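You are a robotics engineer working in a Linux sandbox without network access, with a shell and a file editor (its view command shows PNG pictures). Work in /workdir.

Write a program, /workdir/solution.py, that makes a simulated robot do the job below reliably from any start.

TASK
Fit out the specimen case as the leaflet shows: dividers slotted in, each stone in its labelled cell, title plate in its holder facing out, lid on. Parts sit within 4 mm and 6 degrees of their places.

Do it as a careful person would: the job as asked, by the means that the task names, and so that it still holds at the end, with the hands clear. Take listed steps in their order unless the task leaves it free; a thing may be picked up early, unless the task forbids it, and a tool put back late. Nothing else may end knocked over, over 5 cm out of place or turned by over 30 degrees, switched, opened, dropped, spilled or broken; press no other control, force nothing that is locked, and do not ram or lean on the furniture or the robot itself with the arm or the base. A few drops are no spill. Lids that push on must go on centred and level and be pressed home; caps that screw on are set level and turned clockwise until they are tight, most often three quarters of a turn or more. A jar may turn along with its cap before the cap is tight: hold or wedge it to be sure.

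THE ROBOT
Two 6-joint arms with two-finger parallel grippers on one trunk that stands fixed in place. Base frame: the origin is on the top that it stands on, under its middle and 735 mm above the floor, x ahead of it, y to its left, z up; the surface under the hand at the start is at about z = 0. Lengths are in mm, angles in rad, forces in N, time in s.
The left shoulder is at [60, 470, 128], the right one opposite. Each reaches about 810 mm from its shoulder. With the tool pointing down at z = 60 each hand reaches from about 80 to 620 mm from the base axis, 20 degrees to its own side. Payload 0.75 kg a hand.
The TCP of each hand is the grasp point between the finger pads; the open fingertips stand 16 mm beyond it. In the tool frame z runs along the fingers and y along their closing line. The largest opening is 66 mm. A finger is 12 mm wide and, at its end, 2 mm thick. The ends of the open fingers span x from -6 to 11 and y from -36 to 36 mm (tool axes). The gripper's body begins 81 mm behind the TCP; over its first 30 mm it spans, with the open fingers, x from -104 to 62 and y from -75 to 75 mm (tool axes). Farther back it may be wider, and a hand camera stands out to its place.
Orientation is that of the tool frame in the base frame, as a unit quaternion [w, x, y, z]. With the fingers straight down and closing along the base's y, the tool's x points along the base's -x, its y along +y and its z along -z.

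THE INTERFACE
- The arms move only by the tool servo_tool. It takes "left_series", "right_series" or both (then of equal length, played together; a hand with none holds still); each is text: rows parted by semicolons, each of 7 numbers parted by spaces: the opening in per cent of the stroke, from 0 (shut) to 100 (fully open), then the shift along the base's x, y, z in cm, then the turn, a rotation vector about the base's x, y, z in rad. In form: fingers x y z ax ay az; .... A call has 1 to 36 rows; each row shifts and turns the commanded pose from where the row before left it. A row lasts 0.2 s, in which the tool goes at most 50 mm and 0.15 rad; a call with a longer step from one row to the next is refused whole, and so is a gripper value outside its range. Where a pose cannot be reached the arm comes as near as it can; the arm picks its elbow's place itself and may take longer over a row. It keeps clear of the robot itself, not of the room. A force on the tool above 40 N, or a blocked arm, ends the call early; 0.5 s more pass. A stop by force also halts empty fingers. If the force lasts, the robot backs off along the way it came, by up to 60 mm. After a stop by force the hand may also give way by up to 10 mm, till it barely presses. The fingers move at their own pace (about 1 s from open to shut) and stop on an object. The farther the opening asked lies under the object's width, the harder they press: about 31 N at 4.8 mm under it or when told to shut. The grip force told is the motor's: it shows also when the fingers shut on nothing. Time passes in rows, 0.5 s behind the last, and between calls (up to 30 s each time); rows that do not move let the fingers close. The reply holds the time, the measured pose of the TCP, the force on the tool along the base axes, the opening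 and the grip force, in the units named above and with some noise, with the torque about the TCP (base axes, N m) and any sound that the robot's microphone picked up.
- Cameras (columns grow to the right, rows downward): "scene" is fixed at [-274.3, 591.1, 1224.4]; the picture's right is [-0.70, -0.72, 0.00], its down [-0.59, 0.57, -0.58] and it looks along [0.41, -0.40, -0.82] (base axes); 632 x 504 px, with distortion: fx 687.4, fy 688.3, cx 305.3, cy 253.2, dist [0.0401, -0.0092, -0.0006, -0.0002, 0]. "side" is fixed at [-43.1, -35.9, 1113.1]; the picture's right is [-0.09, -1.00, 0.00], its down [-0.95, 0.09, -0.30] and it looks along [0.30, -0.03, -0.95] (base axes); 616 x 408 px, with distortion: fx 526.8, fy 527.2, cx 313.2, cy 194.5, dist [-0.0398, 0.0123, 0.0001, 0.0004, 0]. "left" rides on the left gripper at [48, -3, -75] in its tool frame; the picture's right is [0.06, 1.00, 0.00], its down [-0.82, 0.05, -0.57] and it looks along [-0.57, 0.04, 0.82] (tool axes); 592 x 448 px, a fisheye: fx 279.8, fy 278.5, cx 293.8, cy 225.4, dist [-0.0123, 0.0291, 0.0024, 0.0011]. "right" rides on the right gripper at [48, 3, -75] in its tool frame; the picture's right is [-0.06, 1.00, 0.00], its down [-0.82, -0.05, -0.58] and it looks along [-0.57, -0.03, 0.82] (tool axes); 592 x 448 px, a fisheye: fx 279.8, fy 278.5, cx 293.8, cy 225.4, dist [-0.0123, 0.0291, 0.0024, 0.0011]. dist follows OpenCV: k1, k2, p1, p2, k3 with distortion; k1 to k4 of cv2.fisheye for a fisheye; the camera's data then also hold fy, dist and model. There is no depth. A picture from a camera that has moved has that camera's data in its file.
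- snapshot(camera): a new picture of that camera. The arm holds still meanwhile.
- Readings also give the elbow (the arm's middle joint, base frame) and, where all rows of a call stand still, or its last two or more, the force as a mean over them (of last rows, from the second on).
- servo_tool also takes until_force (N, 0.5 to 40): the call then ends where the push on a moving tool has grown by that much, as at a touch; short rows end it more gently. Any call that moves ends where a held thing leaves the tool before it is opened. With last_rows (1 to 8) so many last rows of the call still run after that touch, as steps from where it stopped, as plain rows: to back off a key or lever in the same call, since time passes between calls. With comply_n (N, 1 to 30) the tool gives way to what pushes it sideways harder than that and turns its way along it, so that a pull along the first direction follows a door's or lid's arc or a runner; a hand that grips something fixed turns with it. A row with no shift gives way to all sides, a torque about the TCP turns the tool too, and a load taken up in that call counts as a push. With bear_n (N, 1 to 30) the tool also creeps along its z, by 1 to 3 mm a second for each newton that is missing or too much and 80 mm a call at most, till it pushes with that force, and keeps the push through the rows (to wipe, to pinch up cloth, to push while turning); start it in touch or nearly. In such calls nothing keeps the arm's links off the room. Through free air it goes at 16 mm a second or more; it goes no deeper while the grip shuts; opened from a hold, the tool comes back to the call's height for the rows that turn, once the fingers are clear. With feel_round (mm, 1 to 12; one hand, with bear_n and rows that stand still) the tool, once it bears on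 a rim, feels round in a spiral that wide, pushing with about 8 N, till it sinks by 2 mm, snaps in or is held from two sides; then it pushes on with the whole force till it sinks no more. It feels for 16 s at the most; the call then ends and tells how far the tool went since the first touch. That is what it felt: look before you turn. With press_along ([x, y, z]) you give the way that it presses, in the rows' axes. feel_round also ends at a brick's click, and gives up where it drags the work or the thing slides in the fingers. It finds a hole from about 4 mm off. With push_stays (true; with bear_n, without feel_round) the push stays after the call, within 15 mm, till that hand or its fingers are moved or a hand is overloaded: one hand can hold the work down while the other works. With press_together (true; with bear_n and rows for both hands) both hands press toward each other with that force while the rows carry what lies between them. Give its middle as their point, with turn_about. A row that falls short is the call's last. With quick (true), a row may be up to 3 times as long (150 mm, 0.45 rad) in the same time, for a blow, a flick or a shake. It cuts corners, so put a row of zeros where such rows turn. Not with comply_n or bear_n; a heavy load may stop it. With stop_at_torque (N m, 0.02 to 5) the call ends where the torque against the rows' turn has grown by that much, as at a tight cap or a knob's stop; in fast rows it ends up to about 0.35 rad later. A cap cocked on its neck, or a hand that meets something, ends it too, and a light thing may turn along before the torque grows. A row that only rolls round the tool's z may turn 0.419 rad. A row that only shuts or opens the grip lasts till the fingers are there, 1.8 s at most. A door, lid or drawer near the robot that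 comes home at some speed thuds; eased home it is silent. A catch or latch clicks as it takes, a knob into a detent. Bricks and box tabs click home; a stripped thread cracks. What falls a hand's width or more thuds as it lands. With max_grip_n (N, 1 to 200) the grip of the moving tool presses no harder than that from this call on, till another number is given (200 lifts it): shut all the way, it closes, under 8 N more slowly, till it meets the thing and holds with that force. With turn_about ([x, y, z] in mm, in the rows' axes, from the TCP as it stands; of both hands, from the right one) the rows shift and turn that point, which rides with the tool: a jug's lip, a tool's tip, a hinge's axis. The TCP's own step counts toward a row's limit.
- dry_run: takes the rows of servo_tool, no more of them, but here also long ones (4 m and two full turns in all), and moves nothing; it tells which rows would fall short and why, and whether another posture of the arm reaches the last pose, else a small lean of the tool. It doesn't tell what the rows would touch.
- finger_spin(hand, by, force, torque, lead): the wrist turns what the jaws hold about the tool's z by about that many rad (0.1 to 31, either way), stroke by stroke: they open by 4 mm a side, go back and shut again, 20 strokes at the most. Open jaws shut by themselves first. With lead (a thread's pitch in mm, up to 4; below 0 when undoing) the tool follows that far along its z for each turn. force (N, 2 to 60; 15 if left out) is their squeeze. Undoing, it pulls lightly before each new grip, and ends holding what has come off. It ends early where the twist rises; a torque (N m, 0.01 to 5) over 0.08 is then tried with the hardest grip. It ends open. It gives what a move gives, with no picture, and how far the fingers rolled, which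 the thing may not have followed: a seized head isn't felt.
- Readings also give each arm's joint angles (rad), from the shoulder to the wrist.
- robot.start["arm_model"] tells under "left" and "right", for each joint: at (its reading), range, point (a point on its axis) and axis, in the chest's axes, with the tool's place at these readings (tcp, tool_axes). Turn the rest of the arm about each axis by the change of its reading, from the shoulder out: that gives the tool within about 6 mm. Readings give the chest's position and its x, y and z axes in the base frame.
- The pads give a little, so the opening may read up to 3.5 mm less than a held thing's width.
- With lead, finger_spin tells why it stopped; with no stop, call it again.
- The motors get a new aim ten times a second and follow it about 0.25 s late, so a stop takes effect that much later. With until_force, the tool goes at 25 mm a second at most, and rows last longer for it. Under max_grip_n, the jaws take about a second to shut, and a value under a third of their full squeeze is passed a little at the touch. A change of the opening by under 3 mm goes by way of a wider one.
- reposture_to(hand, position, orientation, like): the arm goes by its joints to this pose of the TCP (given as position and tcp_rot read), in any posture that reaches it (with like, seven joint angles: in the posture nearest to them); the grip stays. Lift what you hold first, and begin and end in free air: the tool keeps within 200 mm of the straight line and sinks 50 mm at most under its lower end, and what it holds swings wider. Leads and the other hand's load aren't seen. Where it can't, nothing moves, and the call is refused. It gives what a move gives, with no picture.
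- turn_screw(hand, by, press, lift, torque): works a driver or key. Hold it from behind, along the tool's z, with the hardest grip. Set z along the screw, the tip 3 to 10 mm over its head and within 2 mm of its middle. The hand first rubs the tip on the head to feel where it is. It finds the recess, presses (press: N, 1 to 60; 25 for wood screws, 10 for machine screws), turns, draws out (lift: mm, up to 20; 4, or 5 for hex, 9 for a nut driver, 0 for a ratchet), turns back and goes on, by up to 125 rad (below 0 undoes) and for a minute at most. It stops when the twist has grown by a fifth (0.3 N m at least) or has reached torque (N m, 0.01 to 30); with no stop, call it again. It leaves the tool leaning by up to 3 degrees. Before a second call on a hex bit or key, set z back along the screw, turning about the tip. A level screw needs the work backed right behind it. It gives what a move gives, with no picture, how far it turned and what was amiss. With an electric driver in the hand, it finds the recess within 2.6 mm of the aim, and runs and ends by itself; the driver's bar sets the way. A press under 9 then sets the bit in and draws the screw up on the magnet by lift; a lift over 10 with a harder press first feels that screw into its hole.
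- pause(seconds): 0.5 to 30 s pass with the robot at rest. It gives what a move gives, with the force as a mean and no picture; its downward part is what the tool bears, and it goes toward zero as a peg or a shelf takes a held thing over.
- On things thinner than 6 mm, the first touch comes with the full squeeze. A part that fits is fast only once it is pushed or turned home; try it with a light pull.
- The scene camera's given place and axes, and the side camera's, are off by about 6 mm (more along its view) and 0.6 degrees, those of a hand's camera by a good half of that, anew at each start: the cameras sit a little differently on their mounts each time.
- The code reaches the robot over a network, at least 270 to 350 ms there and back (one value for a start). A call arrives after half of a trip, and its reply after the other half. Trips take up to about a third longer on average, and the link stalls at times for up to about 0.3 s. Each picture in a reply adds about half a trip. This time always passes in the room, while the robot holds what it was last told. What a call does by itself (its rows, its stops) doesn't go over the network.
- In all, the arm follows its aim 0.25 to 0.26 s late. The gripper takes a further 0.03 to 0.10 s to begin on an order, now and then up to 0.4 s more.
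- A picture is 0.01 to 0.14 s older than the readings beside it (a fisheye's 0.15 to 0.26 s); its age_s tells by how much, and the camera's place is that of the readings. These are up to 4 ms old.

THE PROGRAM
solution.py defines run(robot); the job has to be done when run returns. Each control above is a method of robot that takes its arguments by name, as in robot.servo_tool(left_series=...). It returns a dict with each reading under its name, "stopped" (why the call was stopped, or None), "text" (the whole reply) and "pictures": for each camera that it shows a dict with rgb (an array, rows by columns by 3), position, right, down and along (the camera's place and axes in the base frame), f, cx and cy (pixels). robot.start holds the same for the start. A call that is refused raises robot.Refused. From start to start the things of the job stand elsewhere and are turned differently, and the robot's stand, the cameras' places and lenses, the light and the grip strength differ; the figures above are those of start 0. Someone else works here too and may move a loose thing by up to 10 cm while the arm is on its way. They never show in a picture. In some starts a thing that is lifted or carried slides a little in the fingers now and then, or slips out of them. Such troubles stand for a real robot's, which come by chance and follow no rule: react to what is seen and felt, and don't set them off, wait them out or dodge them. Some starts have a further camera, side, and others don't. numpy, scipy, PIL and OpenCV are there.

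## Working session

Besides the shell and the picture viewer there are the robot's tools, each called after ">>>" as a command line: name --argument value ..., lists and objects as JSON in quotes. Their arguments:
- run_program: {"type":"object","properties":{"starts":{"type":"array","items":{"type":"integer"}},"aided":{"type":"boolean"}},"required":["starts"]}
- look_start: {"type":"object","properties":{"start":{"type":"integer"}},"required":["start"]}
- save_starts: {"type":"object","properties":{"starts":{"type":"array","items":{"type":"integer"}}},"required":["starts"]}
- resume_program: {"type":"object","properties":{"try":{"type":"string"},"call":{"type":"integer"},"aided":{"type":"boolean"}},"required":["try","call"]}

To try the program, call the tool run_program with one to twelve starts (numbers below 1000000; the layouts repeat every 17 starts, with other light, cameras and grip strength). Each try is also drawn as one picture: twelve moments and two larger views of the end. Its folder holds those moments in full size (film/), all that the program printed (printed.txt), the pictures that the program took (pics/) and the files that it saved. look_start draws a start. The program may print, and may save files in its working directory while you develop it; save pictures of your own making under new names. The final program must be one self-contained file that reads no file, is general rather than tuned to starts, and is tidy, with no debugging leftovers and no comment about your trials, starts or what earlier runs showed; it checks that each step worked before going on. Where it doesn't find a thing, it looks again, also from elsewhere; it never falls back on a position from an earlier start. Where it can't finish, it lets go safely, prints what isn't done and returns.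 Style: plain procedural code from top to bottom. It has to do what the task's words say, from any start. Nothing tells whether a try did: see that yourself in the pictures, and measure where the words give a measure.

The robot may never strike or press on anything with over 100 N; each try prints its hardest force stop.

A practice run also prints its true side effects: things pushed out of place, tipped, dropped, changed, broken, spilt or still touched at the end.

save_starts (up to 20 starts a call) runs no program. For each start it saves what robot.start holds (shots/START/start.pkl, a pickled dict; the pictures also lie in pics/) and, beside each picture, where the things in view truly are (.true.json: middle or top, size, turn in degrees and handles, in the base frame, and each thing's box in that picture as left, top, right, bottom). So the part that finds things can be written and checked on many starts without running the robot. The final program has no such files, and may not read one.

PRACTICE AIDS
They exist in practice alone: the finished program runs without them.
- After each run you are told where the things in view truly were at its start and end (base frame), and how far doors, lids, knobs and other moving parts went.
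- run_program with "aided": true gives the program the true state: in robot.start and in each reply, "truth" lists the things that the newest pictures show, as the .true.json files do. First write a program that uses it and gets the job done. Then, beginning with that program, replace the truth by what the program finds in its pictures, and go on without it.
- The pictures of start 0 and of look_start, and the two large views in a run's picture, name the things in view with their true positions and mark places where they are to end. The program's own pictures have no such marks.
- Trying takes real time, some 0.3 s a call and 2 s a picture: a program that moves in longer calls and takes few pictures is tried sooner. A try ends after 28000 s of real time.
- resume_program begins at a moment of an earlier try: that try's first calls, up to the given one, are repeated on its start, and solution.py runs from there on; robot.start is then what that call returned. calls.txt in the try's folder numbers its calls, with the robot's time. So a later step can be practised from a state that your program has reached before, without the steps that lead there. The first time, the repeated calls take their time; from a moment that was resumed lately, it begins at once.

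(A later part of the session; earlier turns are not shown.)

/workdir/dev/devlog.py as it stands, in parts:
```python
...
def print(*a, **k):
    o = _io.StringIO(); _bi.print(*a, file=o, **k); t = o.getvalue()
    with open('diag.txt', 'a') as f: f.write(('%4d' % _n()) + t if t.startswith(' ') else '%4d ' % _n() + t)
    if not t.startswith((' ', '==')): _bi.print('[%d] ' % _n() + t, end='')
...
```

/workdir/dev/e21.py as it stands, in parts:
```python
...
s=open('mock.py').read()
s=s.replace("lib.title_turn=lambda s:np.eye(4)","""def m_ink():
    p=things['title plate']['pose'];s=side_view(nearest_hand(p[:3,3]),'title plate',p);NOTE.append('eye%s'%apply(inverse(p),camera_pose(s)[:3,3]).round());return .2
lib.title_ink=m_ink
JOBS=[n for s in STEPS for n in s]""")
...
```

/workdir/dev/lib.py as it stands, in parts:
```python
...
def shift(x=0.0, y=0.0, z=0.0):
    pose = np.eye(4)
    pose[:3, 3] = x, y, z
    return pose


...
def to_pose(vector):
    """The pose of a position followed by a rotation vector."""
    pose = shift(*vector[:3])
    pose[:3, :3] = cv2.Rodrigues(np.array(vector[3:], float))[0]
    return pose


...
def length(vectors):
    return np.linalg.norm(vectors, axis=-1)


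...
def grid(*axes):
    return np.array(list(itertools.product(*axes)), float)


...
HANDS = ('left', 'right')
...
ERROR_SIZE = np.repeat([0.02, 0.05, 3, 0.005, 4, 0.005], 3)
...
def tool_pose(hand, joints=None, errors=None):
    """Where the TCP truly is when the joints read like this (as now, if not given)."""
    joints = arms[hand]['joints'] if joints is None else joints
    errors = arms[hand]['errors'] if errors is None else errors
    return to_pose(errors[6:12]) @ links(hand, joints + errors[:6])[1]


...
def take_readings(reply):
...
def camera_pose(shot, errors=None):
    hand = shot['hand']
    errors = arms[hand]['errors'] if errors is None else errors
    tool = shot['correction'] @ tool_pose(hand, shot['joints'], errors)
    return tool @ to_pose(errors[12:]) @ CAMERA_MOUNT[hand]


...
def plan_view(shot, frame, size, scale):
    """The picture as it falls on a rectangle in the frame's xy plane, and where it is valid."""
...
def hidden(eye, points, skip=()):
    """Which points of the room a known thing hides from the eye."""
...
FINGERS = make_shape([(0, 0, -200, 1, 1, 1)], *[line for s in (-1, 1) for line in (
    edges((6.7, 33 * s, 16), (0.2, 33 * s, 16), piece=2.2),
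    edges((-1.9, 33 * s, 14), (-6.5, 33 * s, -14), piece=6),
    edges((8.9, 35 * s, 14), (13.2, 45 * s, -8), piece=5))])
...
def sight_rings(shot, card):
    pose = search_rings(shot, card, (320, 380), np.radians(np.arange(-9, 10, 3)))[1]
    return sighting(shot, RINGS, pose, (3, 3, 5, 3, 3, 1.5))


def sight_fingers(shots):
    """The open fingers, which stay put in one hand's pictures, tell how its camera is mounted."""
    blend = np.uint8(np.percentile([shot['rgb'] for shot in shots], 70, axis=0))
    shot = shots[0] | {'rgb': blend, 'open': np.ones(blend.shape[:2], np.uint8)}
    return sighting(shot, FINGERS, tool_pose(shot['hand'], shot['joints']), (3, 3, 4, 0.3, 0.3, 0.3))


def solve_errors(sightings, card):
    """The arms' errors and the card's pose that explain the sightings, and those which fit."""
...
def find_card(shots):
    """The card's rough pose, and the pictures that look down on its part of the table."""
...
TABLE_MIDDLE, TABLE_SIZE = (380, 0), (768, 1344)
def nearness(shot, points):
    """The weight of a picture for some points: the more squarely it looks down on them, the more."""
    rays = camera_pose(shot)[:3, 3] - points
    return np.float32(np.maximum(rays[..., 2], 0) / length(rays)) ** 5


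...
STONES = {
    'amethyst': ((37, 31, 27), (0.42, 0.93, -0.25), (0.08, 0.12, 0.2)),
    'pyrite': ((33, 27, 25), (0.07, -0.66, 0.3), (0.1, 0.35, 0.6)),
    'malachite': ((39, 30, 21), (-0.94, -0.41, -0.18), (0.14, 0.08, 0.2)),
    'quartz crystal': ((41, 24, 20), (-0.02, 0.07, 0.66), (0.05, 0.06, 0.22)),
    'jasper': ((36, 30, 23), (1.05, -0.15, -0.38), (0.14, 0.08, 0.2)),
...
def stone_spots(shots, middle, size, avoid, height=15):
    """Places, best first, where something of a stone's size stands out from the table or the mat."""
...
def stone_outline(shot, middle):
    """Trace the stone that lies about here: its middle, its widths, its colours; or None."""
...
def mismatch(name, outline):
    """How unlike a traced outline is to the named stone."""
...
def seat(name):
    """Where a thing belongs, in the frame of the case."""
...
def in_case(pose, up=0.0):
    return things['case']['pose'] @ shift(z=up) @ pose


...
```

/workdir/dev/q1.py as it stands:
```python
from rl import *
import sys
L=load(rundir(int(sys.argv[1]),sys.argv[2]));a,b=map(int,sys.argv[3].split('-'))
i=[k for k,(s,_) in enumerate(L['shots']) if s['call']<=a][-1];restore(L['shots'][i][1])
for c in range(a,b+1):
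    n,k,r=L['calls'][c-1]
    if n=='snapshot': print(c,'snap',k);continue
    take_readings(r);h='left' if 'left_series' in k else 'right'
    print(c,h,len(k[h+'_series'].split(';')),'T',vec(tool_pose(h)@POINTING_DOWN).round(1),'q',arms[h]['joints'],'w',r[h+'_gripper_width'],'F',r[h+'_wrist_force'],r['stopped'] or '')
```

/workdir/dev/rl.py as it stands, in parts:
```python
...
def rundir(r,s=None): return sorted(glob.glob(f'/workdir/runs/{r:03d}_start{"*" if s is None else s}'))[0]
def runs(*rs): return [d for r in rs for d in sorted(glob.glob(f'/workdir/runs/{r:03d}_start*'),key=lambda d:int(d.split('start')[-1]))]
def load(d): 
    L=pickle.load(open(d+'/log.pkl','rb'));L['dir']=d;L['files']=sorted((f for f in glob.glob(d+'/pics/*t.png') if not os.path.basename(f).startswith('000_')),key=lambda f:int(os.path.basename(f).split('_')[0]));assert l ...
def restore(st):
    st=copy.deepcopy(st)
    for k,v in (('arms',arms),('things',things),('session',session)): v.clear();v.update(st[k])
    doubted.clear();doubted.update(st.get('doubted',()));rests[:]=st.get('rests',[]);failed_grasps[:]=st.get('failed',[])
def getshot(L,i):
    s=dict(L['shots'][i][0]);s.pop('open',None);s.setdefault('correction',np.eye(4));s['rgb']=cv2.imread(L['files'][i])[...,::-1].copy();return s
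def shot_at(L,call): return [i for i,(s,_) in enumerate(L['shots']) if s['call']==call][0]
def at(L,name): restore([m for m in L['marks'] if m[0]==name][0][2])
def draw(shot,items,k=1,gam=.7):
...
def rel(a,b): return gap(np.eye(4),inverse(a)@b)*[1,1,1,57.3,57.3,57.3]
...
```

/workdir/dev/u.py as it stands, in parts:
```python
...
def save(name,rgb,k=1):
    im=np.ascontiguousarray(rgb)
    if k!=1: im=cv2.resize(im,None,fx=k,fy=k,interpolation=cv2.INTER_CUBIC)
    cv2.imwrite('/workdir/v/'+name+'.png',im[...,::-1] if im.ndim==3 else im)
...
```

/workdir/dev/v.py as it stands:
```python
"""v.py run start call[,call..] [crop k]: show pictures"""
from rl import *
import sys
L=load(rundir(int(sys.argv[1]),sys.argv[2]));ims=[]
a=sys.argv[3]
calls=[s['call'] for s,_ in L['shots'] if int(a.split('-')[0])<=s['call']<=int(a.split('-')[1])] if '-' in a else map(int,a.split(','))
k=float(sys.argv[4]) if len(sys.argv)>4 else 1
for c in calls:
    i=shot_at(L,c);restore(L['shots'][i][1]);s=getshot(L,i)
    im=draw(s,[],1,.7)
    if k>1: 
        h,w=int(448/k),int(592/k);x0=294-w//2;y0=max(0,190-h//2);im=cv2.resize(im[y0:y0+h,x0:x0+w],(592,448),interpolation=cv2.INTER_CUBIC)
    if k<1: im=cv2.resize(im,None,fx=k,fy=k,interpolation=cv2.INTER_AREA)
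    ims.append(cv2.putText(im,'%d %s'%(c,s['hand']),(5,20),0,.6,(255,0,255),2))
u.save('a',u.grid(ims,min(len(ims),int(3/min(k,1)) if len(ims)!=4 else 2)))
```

```bash
cd /workdir/dev; export OMP_NUM_THREADS=1; python q1.py 16 104 301-307; cat > q2.py <<'EOF'
from rl import *
import sys
L=load(rundir(int(sys.argv[1]),sys.argv[2]));c=int(sys.argv[3])
i=[k for k,(s,_) in enumerate(L['shots']) if s['call']<=c][-1];restore(L['shots'][i][1])
for j in range(L['shots'][i][0]['call']+1,c):
    if L['calls'][j-1][0]!='snapshot': take_readings(L['calls'][j-1][2])
n,k,r=L['calls'][c-1];h='left' if 'left_series' in k else 'right'
T=tool_pose(h)
for i,row in enumerate(k[h+'_series'].split(';')):
    v=np.array(row.split(),float);R=to_pose(np.r_[0,0,0,v[4:]]);p=T[:3,3]+v[1:4]*10;T=R@T;T[:3,3]=p
    print(i+1,p.round(),round(length(v[1:4])*10,1),round(length(v[4:]),3))
print(r['text'][:900])
EOF
python q2.py 16 104 305; python v.py 16 103 461,466
```

```text
301 snap {'camera': 'left'}
302 left 11 T [169.3  11.9  20.2   0.    0.1 -90.1] q [-1.34  0.54  1.51  0.02  1.12  0.23] w 49.0 F [-1.6, 2.0, -0.7] 
303 left 4 T [170.1  10.6  21.3  -0.2  -0.2 -90.1] q [-1.34  0.53  1.5   0.02  1.12  0.23] w 26.3 F [-0.3, -1.2, 1.1] 
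304 left 11 T [170.   10.2  92.   -0.2  -0.1 -90.2] q [-1.34  0.45  1.4   0.02  1.31  0.23] w 26.3 F [-0.3, -1.3, -0.7] 
305 left 17 T [370.9 109.4 134.6  -0.2  -0.3 -90.7] q [-0.86  0.43  1.29  0.02  1.44  0.72] w 0.0 F [2.8, -2.3, 1.9] stopped in row 13 (left hand): the held thing left the tool; the commanded pose is now the measured one
306 left 21 T [368.9 175.4 215.6  -0.2   2.3   0.7] q [-0.75  0.25  1.28 -0.    1.66 -0.77] w 66.1 F [1.1, -2.4, 0.1] 
307 snap {'camera': 'left'}
1 [170.   8. 111.] 19.3 0.018
2 [170.   9. 136.] 24.6 0.002
3 [196.  16. 138.] 26.6 0.006
4 [222.  25. 131.] 28.4 0.017
5 [248.  35. 131.] 27.5 0.002
6 [273.  46. 131.] 27.5 0.002
7 [297.  59. 131.] 27.5 0.002
8 [321.  74. 132.] 27.5 0.002
9 [343.  89. 132.] 27.5 0.002
10 [365. 106. 132.] 27.5 0.002
11 [386. 124. 132.] 27.5 0.002
12 [401. 144. 122.] 26.5 0.02
13 [399. 141.  97.] 24.7 0.001
14 [399. 142.  85.] 12.3 0.001
15 [399. 142.  85.] 0.0 0.0
16 [399. 142.  85.] 0.0 0.0
17 [401. 140.  93.] 8.2 0.018
clock: 805.3
left_position: [370.0, 113.4, 133.9]
left_tcp_rot: [-0.007, 0.712, 0.702, 0.012]
left_wrist_force: [2.8, -2.3, 1.9]
left_wrist_torque: [0.09, -0.06, -0.1]
left_gripper_width: 0.0
left_grip_force: 19.6
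left_joint angles: [0.866, 0.428, 0.0, 1.285, -0.023, 1.445, -0.717]
left_elbow: [176.0, 333.9, 376.0]
right_position: [257.6, -395.7, 231.2]
right_tcp_rot: [-0.008, -0.032, 0.999, 0.018]
right_wrist_force: [-0.2, 0.6, 0.5]
right_wrist_torque: [-0.03, 0.06, -0.03]
right_gripper_width: 42.3
right_grip_force: 0.0
right_joint angles: [0.323, -0.487, 0.0, 2.025, 0.038, 1.609, 0.26]
right_elbow: [-23.1, -497.9, 421.0]
left joints allow a turn about the tool's z of: [2.269, -3.665]
chest position: [-0.1, -0.1, 128.0]
chest axes: [[1.0, 0.0, 0.0], [0.0, 1.0, 0.0], [0.0, 0.0, 1.0]]
stopped in row 13 (left hand): the held thing left the tool; the commanded pose is now the measured one
```

View /workdir/v/a.png

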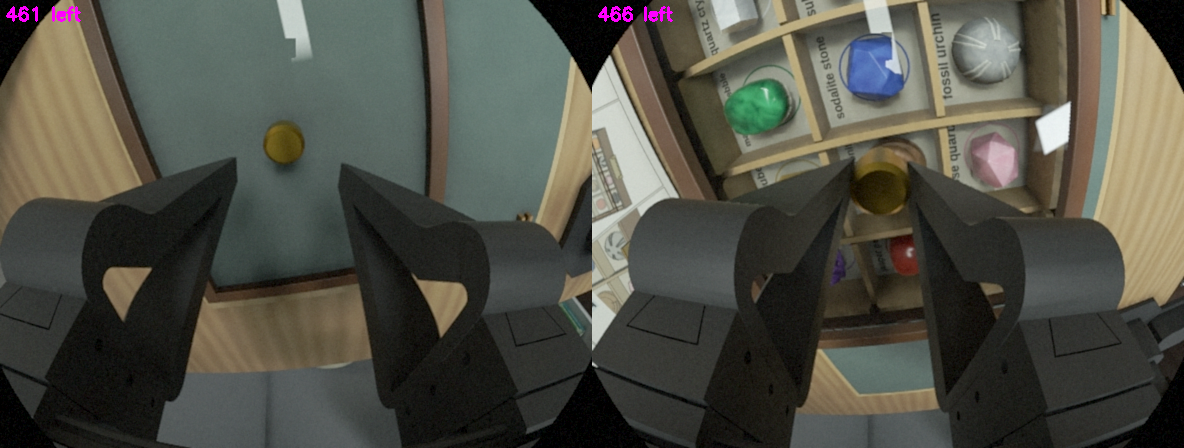

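View /workdir/runs/016_start104/film.png

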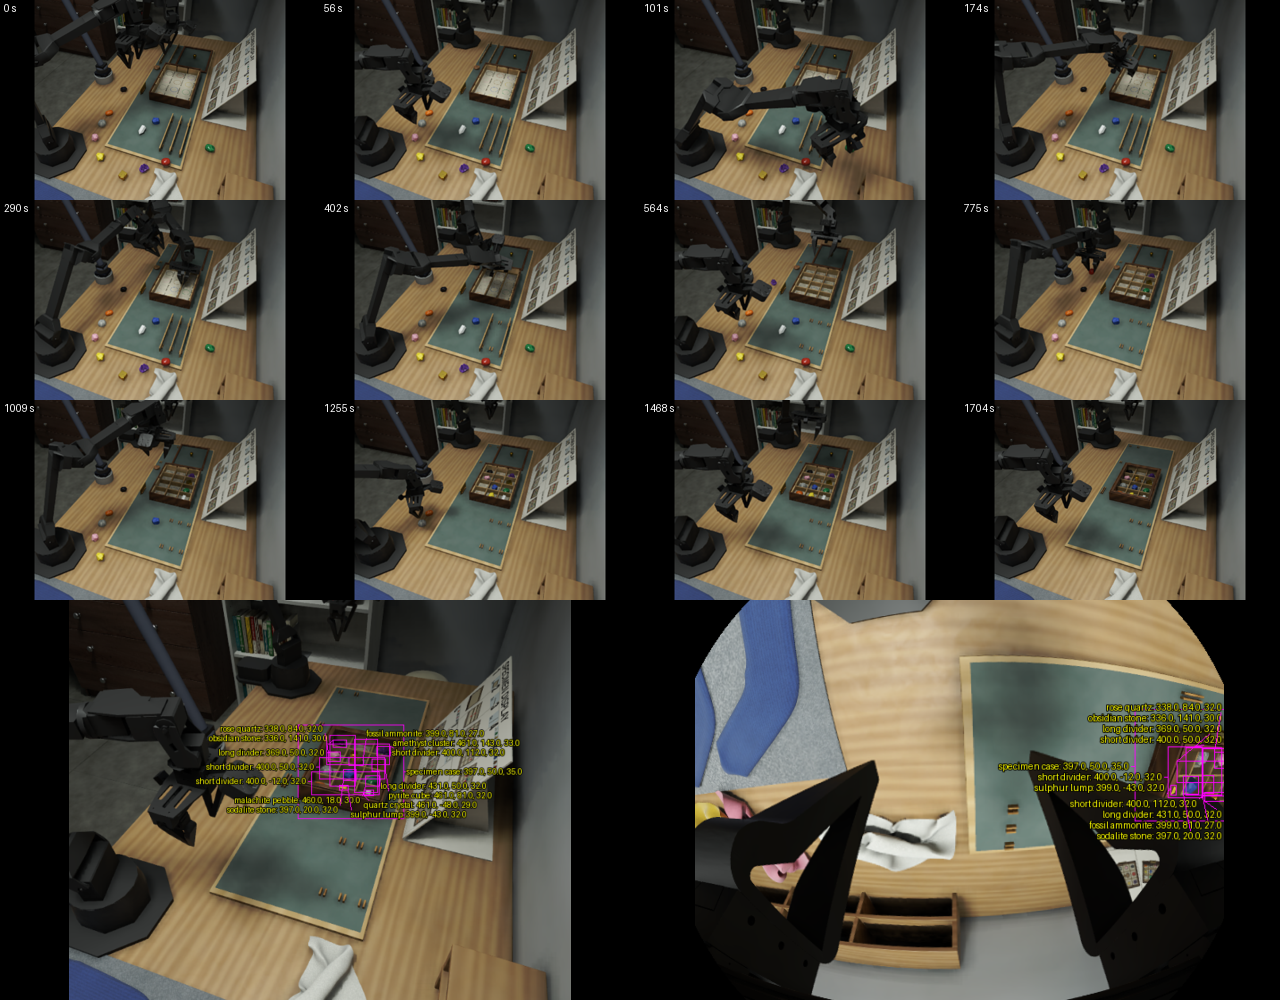

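```bash
cd /workdir/dev; export OMP_NUM_THREADS=1; cat > s9.py <<'EOF'
from rl import *
import re
for d in runs(8,9,10,11,12,16):
    if not os.path.exists(d+'/log.pkl') or not os.path.exists(d+'/diag.txt'): continue
    ev=[l for l in open(d+'/diag.txt') if 'slipped' in l]
    if not ev: continue
    L=load(d)
    for l in ev:
        c=int(l.split()[0]);name=l[5:].split(':')[0]
        i=[k for k,(s,_) in enumerate(L['shots']) if s['call']<=c][-1];restore(L['shots'][i][1])
        n,k,r=L['calls'][c-1];h='left' if 'left_series' in k else 'right'
        take_readings(r);p=tool_pose(h)[:3,3]
        g=[j for j in range(c-1,0,-1) if L['calls'][j-1][0]=='servo_tool' and L['calls'][j-1][2][h+'_gripper_width']>45 or (L['calls'][j-1][0]=='servo_tool' and h+'_series' in L['calls'][j-1][1] and float(L['calls'][j-1][1][h+'_series'].split()[0])>0)][0]
        rg=L['calls'][g][2]
        nxt=[st for s,st in L['shots'] if s['call']>c and name not in st['doubted']]
        q=nxt[0]['things'][name]['pose'][:3,3].round() if nxt else None
        print(d[-12:],c,name,'at',p.round(),'found',q,'calls since grip',c-g-1,'t %.1f'%(r['clock']-rg['clock']),'w',rg[h+'_gripper_width'],'F',rg[h+'_grip_force'],r['stopped'][:20] if r['stopped'] else None)
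EOF
python s9.py
```

```text
s/011_start3 258 pyrite at [ 216. -449.   99.] found None calls since grip 1 t 3.0 w 25.7 F 32.6 stopped in row 11 (r
s/011_start9 617 jasper at [ 397. -453.   38.] found [ 393. -448.   12.] calls since grip 1 t 1.5 w 24.2 F 33.7 stopped in row 4 (ri
s/011_start9 645 jasper at [ 399. -450.   37.] found [ 395. -446.   12.] calls since grip 1 t 1.6 w 24.2 F 33.2 stopped in row 4 (ri
s/011_start9 674 jasper at [ 401. -447.   37.] found [ 400. -444.   12.] calls since grip 1 t 1.6 w 23.8 F 32.9 stopped in row 4 (ri
s/011_start9 694 jasper at [ 406. -446.   38.] found [ 405. -444.   12.] calls since grip 1 t 1.5 w 24.2 F 32.8 stopped in row 4 (ri
s/011_start9 718 jasper at [ 410. -446.   35.] found [ 408. -442.   12.] calls since grip 1 t 1.5 w 23.8 F 33.2 stopped in row 3 (ri
s/011_start9 740 jasper at [ 414. -446.   35.] found None calls since grip 1 t 1.6 w 24.6 F 32.5 stopped in row 4 (ri
s/012_start6 248 malachite at [103.  60.  94.] found [90. 84. 10.] calls since grip 1 t 3.2 w 27.5 F 27.1 stopped in row 11 (l
s/012_start6 375 sulphur at [ 63. 155.  95.] found [ 56. 128.  13.] calls since grip 1 t 2.6 w 29.3 F 27.4 stopped in row 10 (l
/012_start13 580 sea urchin at [ 542. -215.  136.] found [ 563. -313.   11.] calls since grip 2 t 5.5 w 34.8 F 23.4 stopped in row 9 (ri
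/012_start13 672 lid at [467. 431. 107.] found [466. 429.  17.] calls since grip 1 t 2.8 w 19.1 F 23.0 stopped in row 10 (l
016_start101 306 first long divider at [110. 175. 101.] found [110. 180.  14.] calls since grip 1 t 2.7 w 3.4 F 19.7 stopped in row 10 (l
016_start101 837 quartz crystal at [127.   4.  93.] found [66. 29. 10.] calls since grip 1 t 2.8 w 21.7 F 20.1 stopped in row 10 (r
016_start101 1202 amethyst at [185. -24.  93.] found [201.   7.  14.] calls since grip 1 t 2.7 w 28.5 F 20.2 stopped in row 10 (r
016_start101 1342 malachite at [ 182. -190.   96.] found [ 146. -206.   10.] calls since grip 1 t 3.3 w 27.7 F 19.4 stopped in row 11 (r
016_start101 1476 jasper at [ 124. -206.   96.] found [ 116. -218.   12.] calls since grip 1 t 2.8 w 26.6 F 19.6 stopped in row 10 (r
016_start101 1539 ammonite at [112. -45.  93.] found [105. -49.   8.] calls since grip 1 t 3.0 w 36.9 F 20.0 stopped in row 11 (r
016_start101 1642 sulphur at [ 213. -421.  152.] found [ 271. -533.   13.] calls since grip 2 t 7.0 w 28.9 F 20.2 stopped in row 9 (ri
016_start101 1837 rose quartz at [ 554. -290.  151.] found [ 580. -398.   12.] calls since grip 2 t 6.3 w 28.9 F 20.0 stopped in row 5 (ri
016_start104 227 pyrite at [ 351. -476.   93.] found [ 350. -510.   12.] calls since grip 1 t 2.6 w 22.1 F 28.8 stopped in row 9 (ri
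016_start104 305 jasper at [371. 109. 135.] found None calls since grip 2 t 6.5 w 26.3 F 28.9 stopped in row 13 (l
016_start106 209 amethyst at [ 632. -213.   90.] found [ 629. -215.   14.] calls since grip 1 t 3.1 w 28.3 F 21.3 stopped in row 11 (r
016_start106 253 amethyst at [154.  61.  87.] found [157.  69.  14.] calls since grip 1 t 2.4 w 28.3 F 21.0 stopped in row 8 (le
```

```bash
cd /workdir/dev; export OMP_NUM_THREADS=1; cat > c20.py <<'EOF'
from rl import *
L=load(rundir(16,107));restore(L['shots'][0][1])
S=[getshot(L,i) for i in range(len(L['shots']))]
print(len(S),[ (s['call'],s['hand'][0]) for s in S[:40]])
n=len([s for s in S if s['call']<=78]);shots=S[:n-16];card,cs=find_card(shots);cs=cs+S[n-16:n]
sg=[sight_rings(s,card) for s in cs];fg=[sight_fingers([s for s in cs if s['hand']==h]) for h in HANDS]
ims=[]
for f,h in zip(fg,HANDS):
    sh=f['shot'];pose=camera_pose(sh)@f['view'];print(h,rel(tool_pose(h,sh['joints']),pose))
    ims.append(draw(sh,[(FINGERS,pose,(0,255,0)),(FINGERS,tool_pose(h,sh['joints']),(255,0,0))],3,.5)[350:900,300:1480])
u.save('a',u.grid(ims,1))
for name,ss in (('all',sg+fg),('rings',sg)):
    e,c,fit_=solve_errors(list(filter(None,ss)),card)
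    print(name,len(fit_));
    for h in HANDS: print(h,(e[h]/ERROR_SIZE).round(1))
pickle.dump((sg,fg,card),open('/tmp/c107.pkl','wb'))
EOF
python c20.py
```

```text
106 [(3, 'l'), (5, 'l'), (7, 'l'), (9, 'l'), (11, 'l'), (13, 'l'), (15, 'l'), (17, 'l'), (19, 'l'), (21, 'l'), (24, 'r'), (26, 'r'), (28, 'r'), (30, 'r'), (32, 'r'), (34, 'r'), (36, 'r'), (38, 'r'), (40, 'r'), (42, 'r'), (45, 'l'), (47, 'l'), (49, 'l'), (51, 'l'), (53, 'l'), (55, 'l'), (57, 'l'), (59, 'l'), (64, 'r'), (66, 'r'), (68, 'r'), (70, 'r'), (72, 'r'), (74, 'r'), (76, 'r'), (78, 'r'), (81, 'l'), (83, 'l'), (85, 'l'), (87, 'l')]
left [ 5.12 -2.62 -5.78  0.29  0.06 -0.03]
right [ 0.46 -3.4   4.64  0.16  0.09  0.26]
all 21
left [-0.5  0.5 -0.3  0.9  0.   0.2 -0.  -0.7 -0.5 -0.2 -0.8 -0.2 -1.4  0.6  1.7 -1.  -0.7 -0.5]
right [ 0.3  0.1 -0.1 -0.5 -0.1 -1.   0.   0.7  0.4  0.7  0.3  0.1 -0.1  0.9 -1.2  0.2 -1.1 -0.4]
rings 20
left [-0.6  0.4 -0.3  0.9 -0.   0.1 -0.1 -0.6 -0.2  0.1 -0.8 -0.2 -1.5  0.5  2.  -1.2 -0.5  0. ]
right [ 0.3  0.1 -0.1 -0.5 -0.1 -1.   0.   0.6  0.5  0.6  0.4  0.1 -0.1  0.9 -1.1  0.3 -1.1 -0.1]
```

View /workdir/v/a.png

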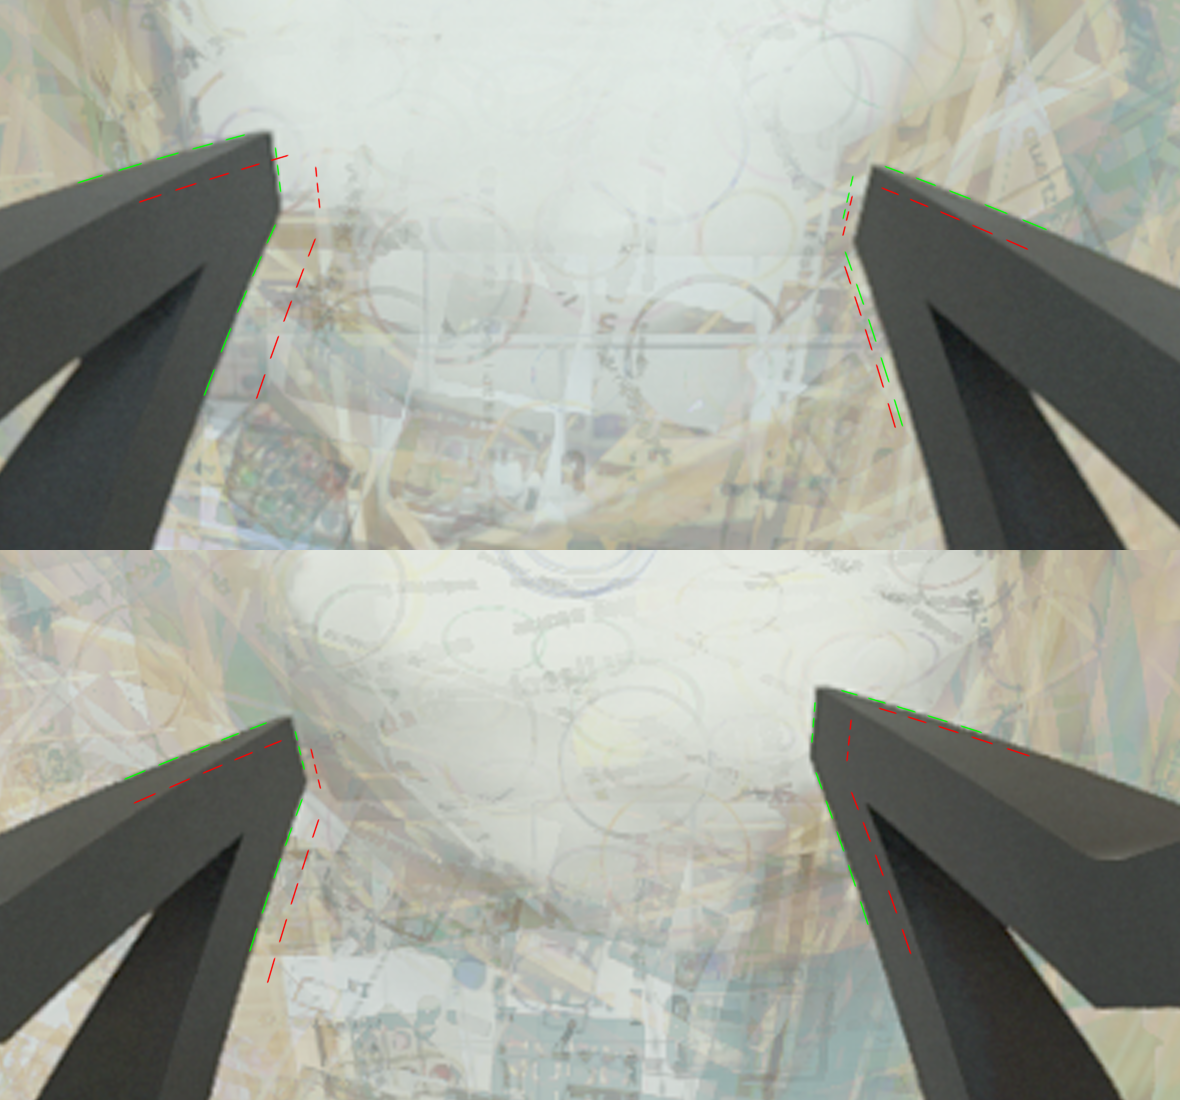

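```bash
cd /workdir/runs; awk '$1>=78 && $1<=95' 016_start109/diag.txt | cut -c1-150 | grep -v options; grep -n "pyrite\|quartz cr" 016_start109/diag.txt | cut -c1-150; echo; awk '$1>=205 && $1<=250' 016_start108/diag.txt | cut -c1-150| grep -v options; echo; awk '$1>=650' 016_start104/diag.txt | cut -c1-150| grep -v options
```

```text
  78   calibration 22 [10, 1, 10, 1]
  78   find mat 0.77 [379.  52.   9.] 0
  78   find leaflet 0.76 [571.  46.   1.] 2
  78   find lid 0.75 [492. 389.  17.] -84
  78   find first long divider 0.77 [246. 349.  22.] -90
  78   find second long divider 0.75 [301. 348.  23.] -90
  78   find first short divider 0.85 [ 480. -247.   22.] -90
  78   find second short divider 0.79 [ 440. -247.   22.] -90
  78   find third short divider 0.77 [ 519. -247.   22.] -90
  78   find title plate 0.74 [242. -29.  25.] -90
  84   amethyst 0.5 next 8.0/11.3 [ 387. -350.   22.]
  84   pyrite 3.3 next 5.4/7.5 [ 194. -354.   12.]
  84   malachite 0.5 next 8.0/12.5 [ 589. -231.   10.]
  84   jasper 1.2 next 8.0/14.4 [ 363. -273.   20.]
  84   ammonite 1.5 next 8.0/9.7 [ 349. -140.   17.]
  84   sodalite 1.1 next 8.0/11.0 [166.  16.  12.]
  84   sulphur 1.2 next 7.5/5.8 [ 265. -333.   22.]
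  84   obsidian 0.3 next 8.0/6.2 [ 341. -460.   11.]
  84   rose quartz 0.3 next 6.9/5.4 [ 412. -467.   12.]
  84   sea urchin 0.1 next 6.7/6.9 [ 174. -135.   11.]
  84   carnelian 0.9 next 8.0/7.2 [ 208. -432.   10.]
  84 == [84] explored  (cpu 33)
  86   confirm first long divider 0.77 [ 0.6  1.  -0.  -0.  -0.  -0. ]
  87   at grasp [-0.8 -0.3  0.3 -0.1  0.  -0.1]
  88   grip left first long divider 4.7 3.4
  91   confirm case 0.88 [-0.1  0.   0.   0.   0.  -0. ]
  93   aligned 0.82 [ 0.2 -0.3  0.1 -0.  -0.  -0.1]
  93   held by left seen by ['left', 'right'] 0.82 [ 2.9 -0.1  0.9  0.3 -0.1  0.1]
12:  84   pyrite 3.3 next 5.4/7.5 [ 194. -354.   12.]
142: 225   confirm pyrite 3.3
145: 228   grip right pyrite 28.5 25.4
149: 241   in case pyrite 0.98
151: 241 == [241] pyrite  (cpu 43)
163: 366 quartz crystal: the quartz crystal is nowhere to be seen
164: 366 == [366] quartz crystal  (cpu 54)
268: 575   quartz crystal 1.2 next 8.0/0.0 [201. -56.  10.]
270: 577   confirm quartz crystal 0.3
273: 582   grip right quartz crystal 24.7 21.4
277: 593   in case quartz crystal 0.95
279: 593 == [593] quartz crystal  (cpu 72)

 205   grip left amethyst 30.5 28.1
 208   confirm case 0.87 [-1.1 -1.5 -0.9 -0.1  0.2 -0.1]
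 210   at [-0.3  0.2  1.2 -0.   0.2  0.3] 1.0
 213   aligned 0.84 [ 0.6 -0.7  0.7 -0.1 -0.2 -0. ]
 213   in case amethyst 0.93
 213   seat True 2.4 33.7 [-2.2  1.  -0.  -0.1  0.1 86.8]
 213 == [213] amethyst  (cpu 40)
 215   confirm pyrite 2.6
 217   at grasp [ 0.4  0.   0.8  0.1 -0.  -0.3]
 218   grip right pyrite 26.6 0.0
 219 pyrite: the fingers did not close on the pyrite
 242   pyrite 3.0 next 8.0/0.0 [298. -66.  22.]
 245   confirm pyrite 2.7
 249   at grasp [ 0.7 -0.1  4.2 -0.1 -0.1  0.2]
 250   grip left pyrite 31.0 25.5

 650   aligned 0.76 [-0.1  0.1 -1.  -0.1  0.2  0.1]
 650   held by left seen by ['left', 'right'] 0.65 [-1.2 -0.3 -0.6 -0.2 -2.9 -0. ]
 650   ends [-1.7  2.2] [-0.1  2.1  0.2 -3.2 -0.  -0.9]
 654   aligned 0.9 [ 0.3 -0.4 -0.3 -0.   0.1  0.1]
 654   seat quality 0.82
 654   seat True 0.9 1.1 [ 0.9  0.2  0.4 -0.4  0.2  0. ]
 654 == [654] title plate  (cpu 84)
 656   confirm lid 0.19 [-4.4 -0.8  0.  -0.   0.  -0.1]
 656 lid: the lid is not where it was
 664   find lid 0.79 [414. 361.  18.] 0
 664   fallen lid 0.63 [414. 361.  18.] [ 0.  0. -1.]
 666   confirm lid 0.73 [-0.2 -0.1  0.  -0.  -0.  -0. ]
 668   at grasp [ 0.2 -0.1  0.5 -0.1 -0.1  0.2]
 669   grip left lid 18.5 19.3
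 672   confirm case 0.6 [-0.1  0.1  0.2  0.   0.1  0.1]
 672   held by left seen by ['left'] 0.82 [-1.1 -0.5  0.6 -0.2 -0.7 -0. ]
 676   at 11 [ 0.2  0.6 10.3  0.1  0.1 -0. ]
 677   at -3 [-1.1 -0.2  0.7 -0.3  0.   0. ]
 681   aligned 0.64 [-0.1 -1.  -1.   0.   0.1  0.2]
 681   seat quality 0.88
 681   seat True 0.7 1.1 [-0.4  0.3  0.4  0.  -0.3 -0.1]
 681 == [681] lid  (cpu 91)
 683 Not in place: jasper
 683 == [683] end  (cpu 92)
```

```bash
cd /workdir/runs; for s in 100 102 104 105 106 108 109; do echo == $s; grep -A14 "grip .* lid" 016_start$s/diag.txt | grep -v options | cut -c1-120| tail -n +2 | grep -v "==\|^ *[0-9]* [A-Z]"; done
```

```text
== 100
 440   confirm case 0.68 [-0.2  0.4  0.5  0.1  0.1  0. ]
 440   held by left seen by ['left'] 0.77 [-0.  -0.1  0.3 -0.1 -0.5  0.3]
 444   at 11 [-0.9  2.4  9.3  0.5  0.4 -0.1]
 445   at -3 [-0.2 -0.8  0.5 -0.2 -0.   0.2]
 450   aligned 0.6 [-0.3  0.3 -0.9 -0.   0.   0.1]
 450   seat quality 0.89
 450   seat True 1.0 2.1 [-0.2 -0.4  0.8  0.3  0.1  0.3]
== 102
 463   confirm case 0.61 [ 0.3  1.8  0.5  0.2 -0.2  0.1]
 463   held by left seen by ['left'] 0.74 [-0.2 -0.5 -0.4  0.6  0.6 -0.2]
 465   at 11 [ 0.2 -0.6 11.1 -0.1 -0.1 -0.1]
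 466   at -3 [ 0.2 -0.7  5.5 -0.3 -0.1  0. ]
 467   at -3 [ 0.5 -0.4  2.8 -0.4 -0.4  0.2]
 468   at -3 [ 0.6 -1.3 -0.3 -0.3 -0.4 -0. ]
 473   aligned 0.49 [ 0.7 -0.3 -0.7 -0.2  0.   0. ]
 473   seat quality 0.86
 473   seat True 1.3 2.5 [ 0.4 -1.1  0.6  0.4  0.3  0.1]
== 104
 672   confirm case 0.6 [-0.1  0.1  0.2  0.   0.1  0.1]
 672   held by left seen by ['left'] 0.82 [-1.1 -0.5  0.6 -0.2 -0.7 -0. ]
 676   at 11 [ 0.2  0.6 10.3  0.1  0.1 -0. ]
 677   at -3 [-1.1 -0.2  0.7 -0.3  0.   0. ]
 681   aligned 0.64 [-0.1 -1.  -1.   0.   0.1  0.2]
 681   seat quality 0.88
 681   seat True 0.7 1.1 [-0.4  0.3  0.4  0.  -0.3 -0.1]
== 105
 423   confirm case 0.54 [ 0.7  0.5 -0.  -0.1  0.  -0.1]
 423   held by left seen by ['left'] 0.72 [-2.2 -0.3  1.1  0.2 -0.1  0.3]
 427   at 11 [ 0.2 -0.5  9.7  0.2 -0.2  0. ]
 428   at -3 [ 0.2 -0.4  2.5 -0.1  0.4  0.3]
 429   at -3 [-1.  -1.   0.9 -0.4  0.2 -0.1]
 434   aligned 0.5 [-0.7 -0.5 -0.8 -0.  -0.1  0.1]
 434   seat quality 0.85
 434   seat True 1.5 2.3 [-1.3  0.   0.6  0.  -0.6  0.1]
== 106
 515   confirm case 0.54 [-0.3  0.1 -0.3  0.   0.2 -0. ]
 515   held by left seen by ['left'] 0.83 [-0.7 -1.   0.1  0.3 -0.3  0.1]
 519   at 11 [-1.1  2.  11.   0.5  0.2 -0. ]
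 520   at -3 [-0.1 -0.6  4.8 -0.6 -0.4 -0.1]
 521   at -3 [-0.6 -1.1  0.2 -0.3 -0.2 -0.3]
 525   aligned 0.58 [ 0.  -0.1 -0.3  0.2 -0.   0.1]
 525   seat quality 0.89
 525   seat True 0.5 1.5 [-0.4  0.2  0.1  0.1 -0.5  0.1]
== 108
 465   confirm case 0.69 [-0.2 -0.3  0.1 -0.1 -0.1 -0.1]
 465   held by left seen by ['left'] 0.84 [-1.   0.1  1.5  0.2 -0.7 -0.2]
 469   at 11 [ 0.9  0.1 10.6  0.  -0.3  0.2]
 470   at -3 [ 1.2 -1.1  3.6 -0.3  0.1  0. ]
 471   at -3 [ 1.1 -1.3  3.1 -0.2  0.4  0.1]
 472   at -3 [ 0.5 -0.6  0.1 -0.3  0.3 -0. ]
 476   aligned 0.66 [ 0.4  0.1 -0.4  0.1  0.1 -0. ]
 476   seat quality 0.84
 476   seat True 1.5 2.2 [-1.  -1.   0.5  0.4 -0.2  0.1]
== 109
 624   confirm case 0.53 [-0.3  0.6  0.6  0.1  0.1 -0.1]
 624   held by left seen by ['left'] 0.76 [ 0.2  0.8  0.  -0.8 -0.3  0.2]
 626   at 11 [-0.4  0.  10.4  0.1 -0.2 -0.2]
 627   at -3 [-0.9 -0.5 -0.1 -0.1  0.1 -0.3]
 631   aligned 0.64 [-0.1 -0.5 -0.9  0.1  0.2 -0. ]
 631   seat quality 0.86
 631   seat True 1.0 1.5 [-0.9  0.2  0.4  0.2 -0.1  0. ]
```

```bash
cd /workdir/dev; export OMP_NUM_THREADS=1; awk '$1>=224 && $1<=242' ../runs/016_start109/diag.txt | cut -c1-150; python q1.py 16 109 226-241 | cut -c1-150; cat > k11.py <<'EOF'
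from rl import *
L=load(rundir(16,109));at(L,'explored');S=[getshot(L,i) for i in range(36)]
sh=S[:20]+S[20:36]
p=np.array([201,-55,15.]);avoid=[n for n in things if n not in (*STONES,'mat')]
sp=stone_spots(sh,TABLE_MIDDLE,TABLE_SIZE,avoid);print([(i,s.round()) for i,s in enumerate(sp) if length(s-p)<40],len(sp))
ims=[]
for s in sorted(sh,key=lambda s:-nearness(s,p))[:8]:
    o=stone_outline(s,p);print(s['call'],round(nearness(s,p),2),hidden(camera_pose(s)[:3,3],p[None],STONES),o and (o['middle'].round(),round(mismatch('quartz crystal',o),1),o['tone'],o['closed'].round(2),o['widths'].min().round(),o['widths'].max().round()))
    ims.append(np.uint8(255*(plan_view(s,shift(*p),(140,140),.5)[0]/255)**.7))
for c in (231,241):
    i=shot_at(L,c);restore(L['shots'][i][1]);s=getshot(L,i);ims.append(np.uint8(255*(plan_view(s,in_case(seat('pyrite')),(100,100),100/280)[0]/255)**.7))
u.save('a',u.grid(ims,5))
EOF
python k11.py
```

```text
 225   confirm pyrite 3.3
 225   options [(8.8, 'right', 48, False), (10.1, 'right', 48, True), (9.1, 'right', 44, False), (10.4, 'right', 44, True), (10.4, 'right', 37, False)
 227   at grasp [-1.  -0.4  0.  -0.   0.1  0.2]
 228   grip right pyrite 28.5 25.4
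 233   confirm case 0.92 [ 0.6  0.4  0.5 -0.  -0.1 -0. ]
 238   at [-0.1  0.5  1.2  0.1 -0.1  0.1] 16.0
 241   aligned 0.91 [-0.3  0.2  0.2 -0.1 -0.  -0. ]
 241   in case pyrite 0.98
 241   seat True 12.3 33.4 [ 6.6 10.3 -0.4 -0.   0.  66.9]
 241 == [241] pyrite  (cpu 43)
 241   options [(7.1, 'right', 50, False), (10.2, 'right', 50, True), (7.2, 'right', 49, False), (10.3, 'right', 49, True), (8.1, 'right', 39, False)]
226 right 7 T [ 205.5 -352.    87.1   -4.7   36.    14.8] q [ 0.53 -0.01  2.22  0.11  1.54  0.21] w 48.2 F [-1.2, 0.4, -0.8] 
227 right 11 T [ 204.7 -352.1   16.7   -4.8   36.    14.7] q [0.53 0.17 2.3  0.12 1.29 0.17] w 48.2 F [-0.9, -0.8, -0.5] 
228 right 4 T [ 204.8 -351.8   16.8   -4.7   36.    14.7] q [0.53 0.17 2.3  0.12 1.29 0.17] w 25.4 F [-1.1, 0.1, -0.1] 
229 right 11 T [ 204.5 -351.7   90.6   -4.7   36.1   14.7] q [ 0.53 -0.01  2.22  0.12  1.55  0.21] w 25.4 F [0.6, 0.5, -1.4] 
230 left 21 T [260.1 398.9 229.9   0.1  -0.1   0. ] q [-0.32 -0.49  2.03 -0.05  1.58 -0.37] w 36.0 F [-1.3, -0.3, -1.8] 
231 right 36 T [ 448.6   78.1  128.1   43.7   14.9 -136.4] q [ 1.02  0.83  0.72 -0.28  1.01 -2.72] w 25.4 F [-11.0, -19.8, -4.0] 
232 right 5 T [ 448.7   77.7   88.8   43.8   15.2 -136.4] q [ 1.02  0.84  0.85 -0.3   0.88 -2.68] w 25.4 F [-9.7, -14.3, -3.5] 
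233 snap {'camera': 'right'}
234 right 7 T [ 449.6   78.5   85.8   44.6   15.6 -136.5] q [ 1.02  0.84  0.86 -0.31  0.85 -2.67] w 25.4 F [-9.3, -14.3, -1.1] 
235 right 4 T [ 451.6   79.1   80.    44.9   15.1 -135.5] q [ 1.02  0.85  0.87 -0.32  0.84 -2.68] w 25.4 F [0.4, 2.2, 0.8] 
236 right 4 T [ 449.5   76.9   74.9   44.1   14.8 -136.4] q [ 1.02  0.85  0.88 -0.32  0.84 -2.66] w 25.4 F [-3.6, -6.2, -3.1] 
237 right 4 T [ 450.5   80.    79.2   44.8   15.6 -135.3] q [ 1.02  0.85  0.87 -0.31  0.83 -2.68] w 25.4 F [9.6, 15.6, 0.3] 
238 right 9 T [ 450.3   78.3   53.7   44.6   15.5 -136. ] q [ 1.02  0.87  0.92 -0.33  0.77 -2.64] w 25.4 F [0.7, 1.6, -1.7] 
239 right 4 T [ 450.1   77.5   53.6   44.3   15.2 -136.3] q [ 1.02  0.87  0.92 -0.33  0.78 -2.64] w 33.4 F [-0.3, 1.4, -0.5] 
240 right 9 T [ 451.5   78.2   88.9   44.4   14.9 -136.2] q [ 1.02  0.85  0.84 -0.31  0.88 -2.68] w 33.4 F [2.1, 3.0, -1.3] 
241 snap {'camera': 'right'}
[(10, array([198., -54.,  15.])), (25, array([222., -74.,  15.])), (37, array([210., -26.,  15.]))] 50
72 0.88 [False] None
28 0.76 [False] (array([206., -52.,  15.]), np.float64(7.7), array([-0.01,  0.06,  0.69]), np.float64(1.0), np.float64(41.0), np.float64(51.0))
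74 0.76 [False] None
24 0.61 [False] (array([203., -54.,  15.]), np.float64(1.6), array([-0.03,  0.07,  0.39]), np.float64(1.27), np.float64(30.0), np.float64(42.0))
3 0.53 [False] None
49 0.5 [False] None
7 0.5 [False] None
51 0.48 [False] NoneTraceback (most recent call last):
  File "/workdir/dev/k11.py", line 11, in <module>
    i=shot_at(L,c);restore(L['shots'][i][1]);s=getshot(L,i);ims.append(np.uint8(255*(plan_view(s,in_case(seat('pyrite')),(100,100),100/280)[0]/255)**.7))
  File "/workdir/dev/rl.py", line 15, in shot_at
    def shot_at(L,call): return [i for i,(s,_) in enumerate(L['shots']) if s['call']==call][0]
                                ~~~~~~~~~~~~~~~~~~~~~~~~~~~~~~~~~~~~~~~~~~~~~~~~~~~~~~~~~~~^^^
IndexError: list index out of range
```

View /workdir/v/a.png

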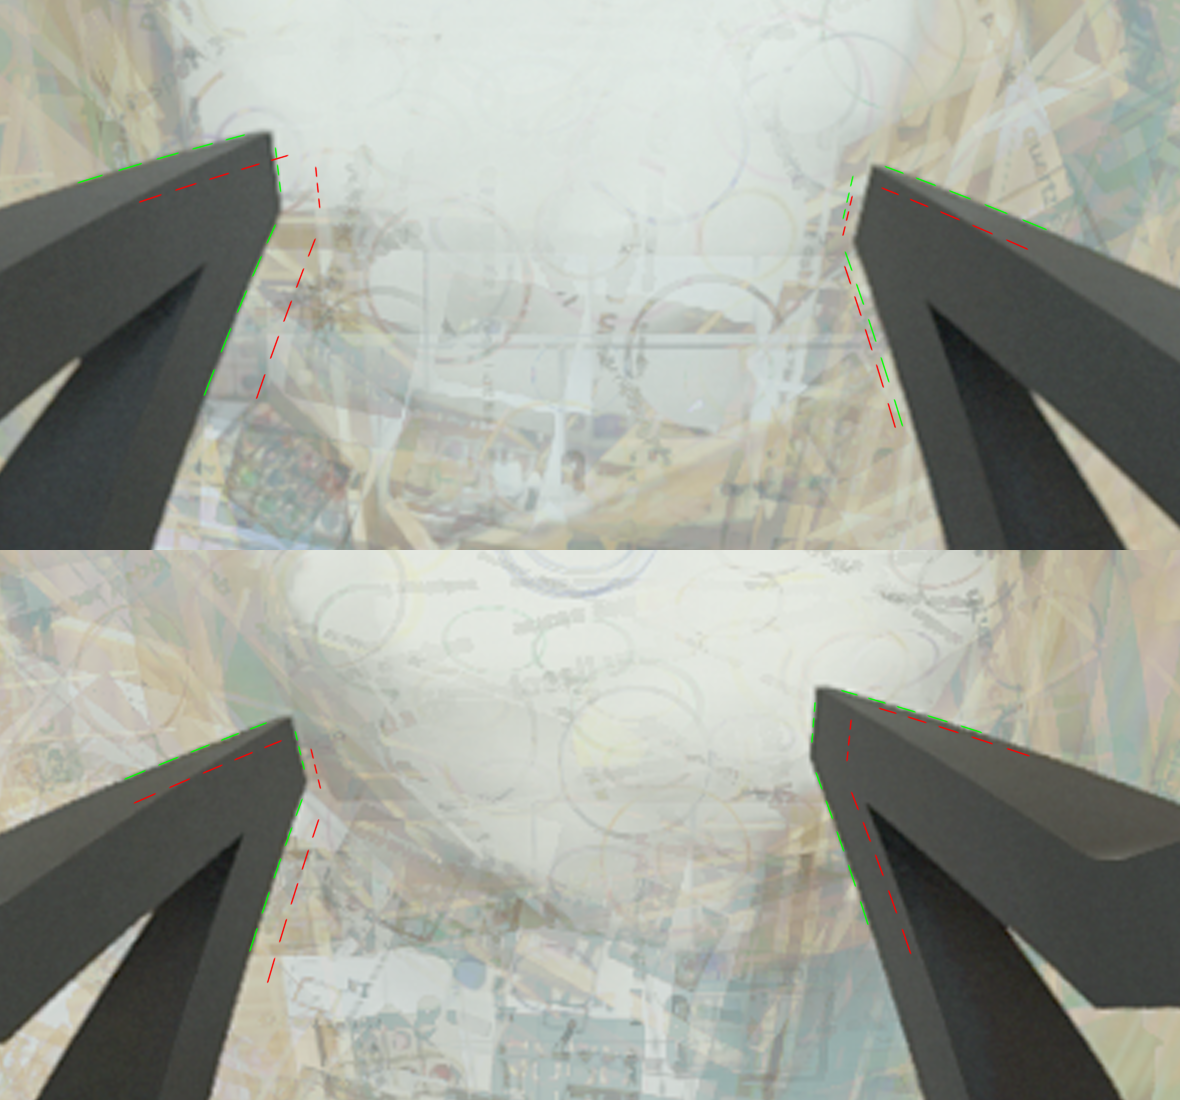

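```bash
cd /workdir/dev; export OMP_NUM_THREADS=1; sed -i 's/(231,241)/(233,241)/' k11.py; python k11.py > /dev/null; awk '$1>=255 && $1<=370' ../runs/016_start109/diag.txt | cut -c1-150
```

```text
 257   aligned 0.9 [-0.  -0.1 -0.1  0.1  0.1 -0.1]
 257   in case malachite 1.04
 257   seat True 4.8 24.1 [ 4.5  1.4 -0.4 -0.   0.  52. ]
 257 == [257] malachite  (cpu 43)
 366 quartz crystal: the quartz crystal is nowhere to be seen
 366 == [366] quartz crystal  (cpu 54)
 366   options [(8.9, 'right', 54, True), (9.5, 'right', 47, True), (12.6, 'right', 43, False), (9.9, 'right', 43, True)]
 368   confirm jasper 0.4
 368   options [(8.9, 'right', 50, True), (9.2, 'right', 46, True), (11.8, 'right', 39, False), (9.9, 'right', 39, True)]
 370   at grasp [ 1.   0.1  0.6  0.  -0.2 -0.1]
```

View /workdir/v/x.png

```text
The path /workdir/v/x.png does not exist. Please provide a valid path.
```

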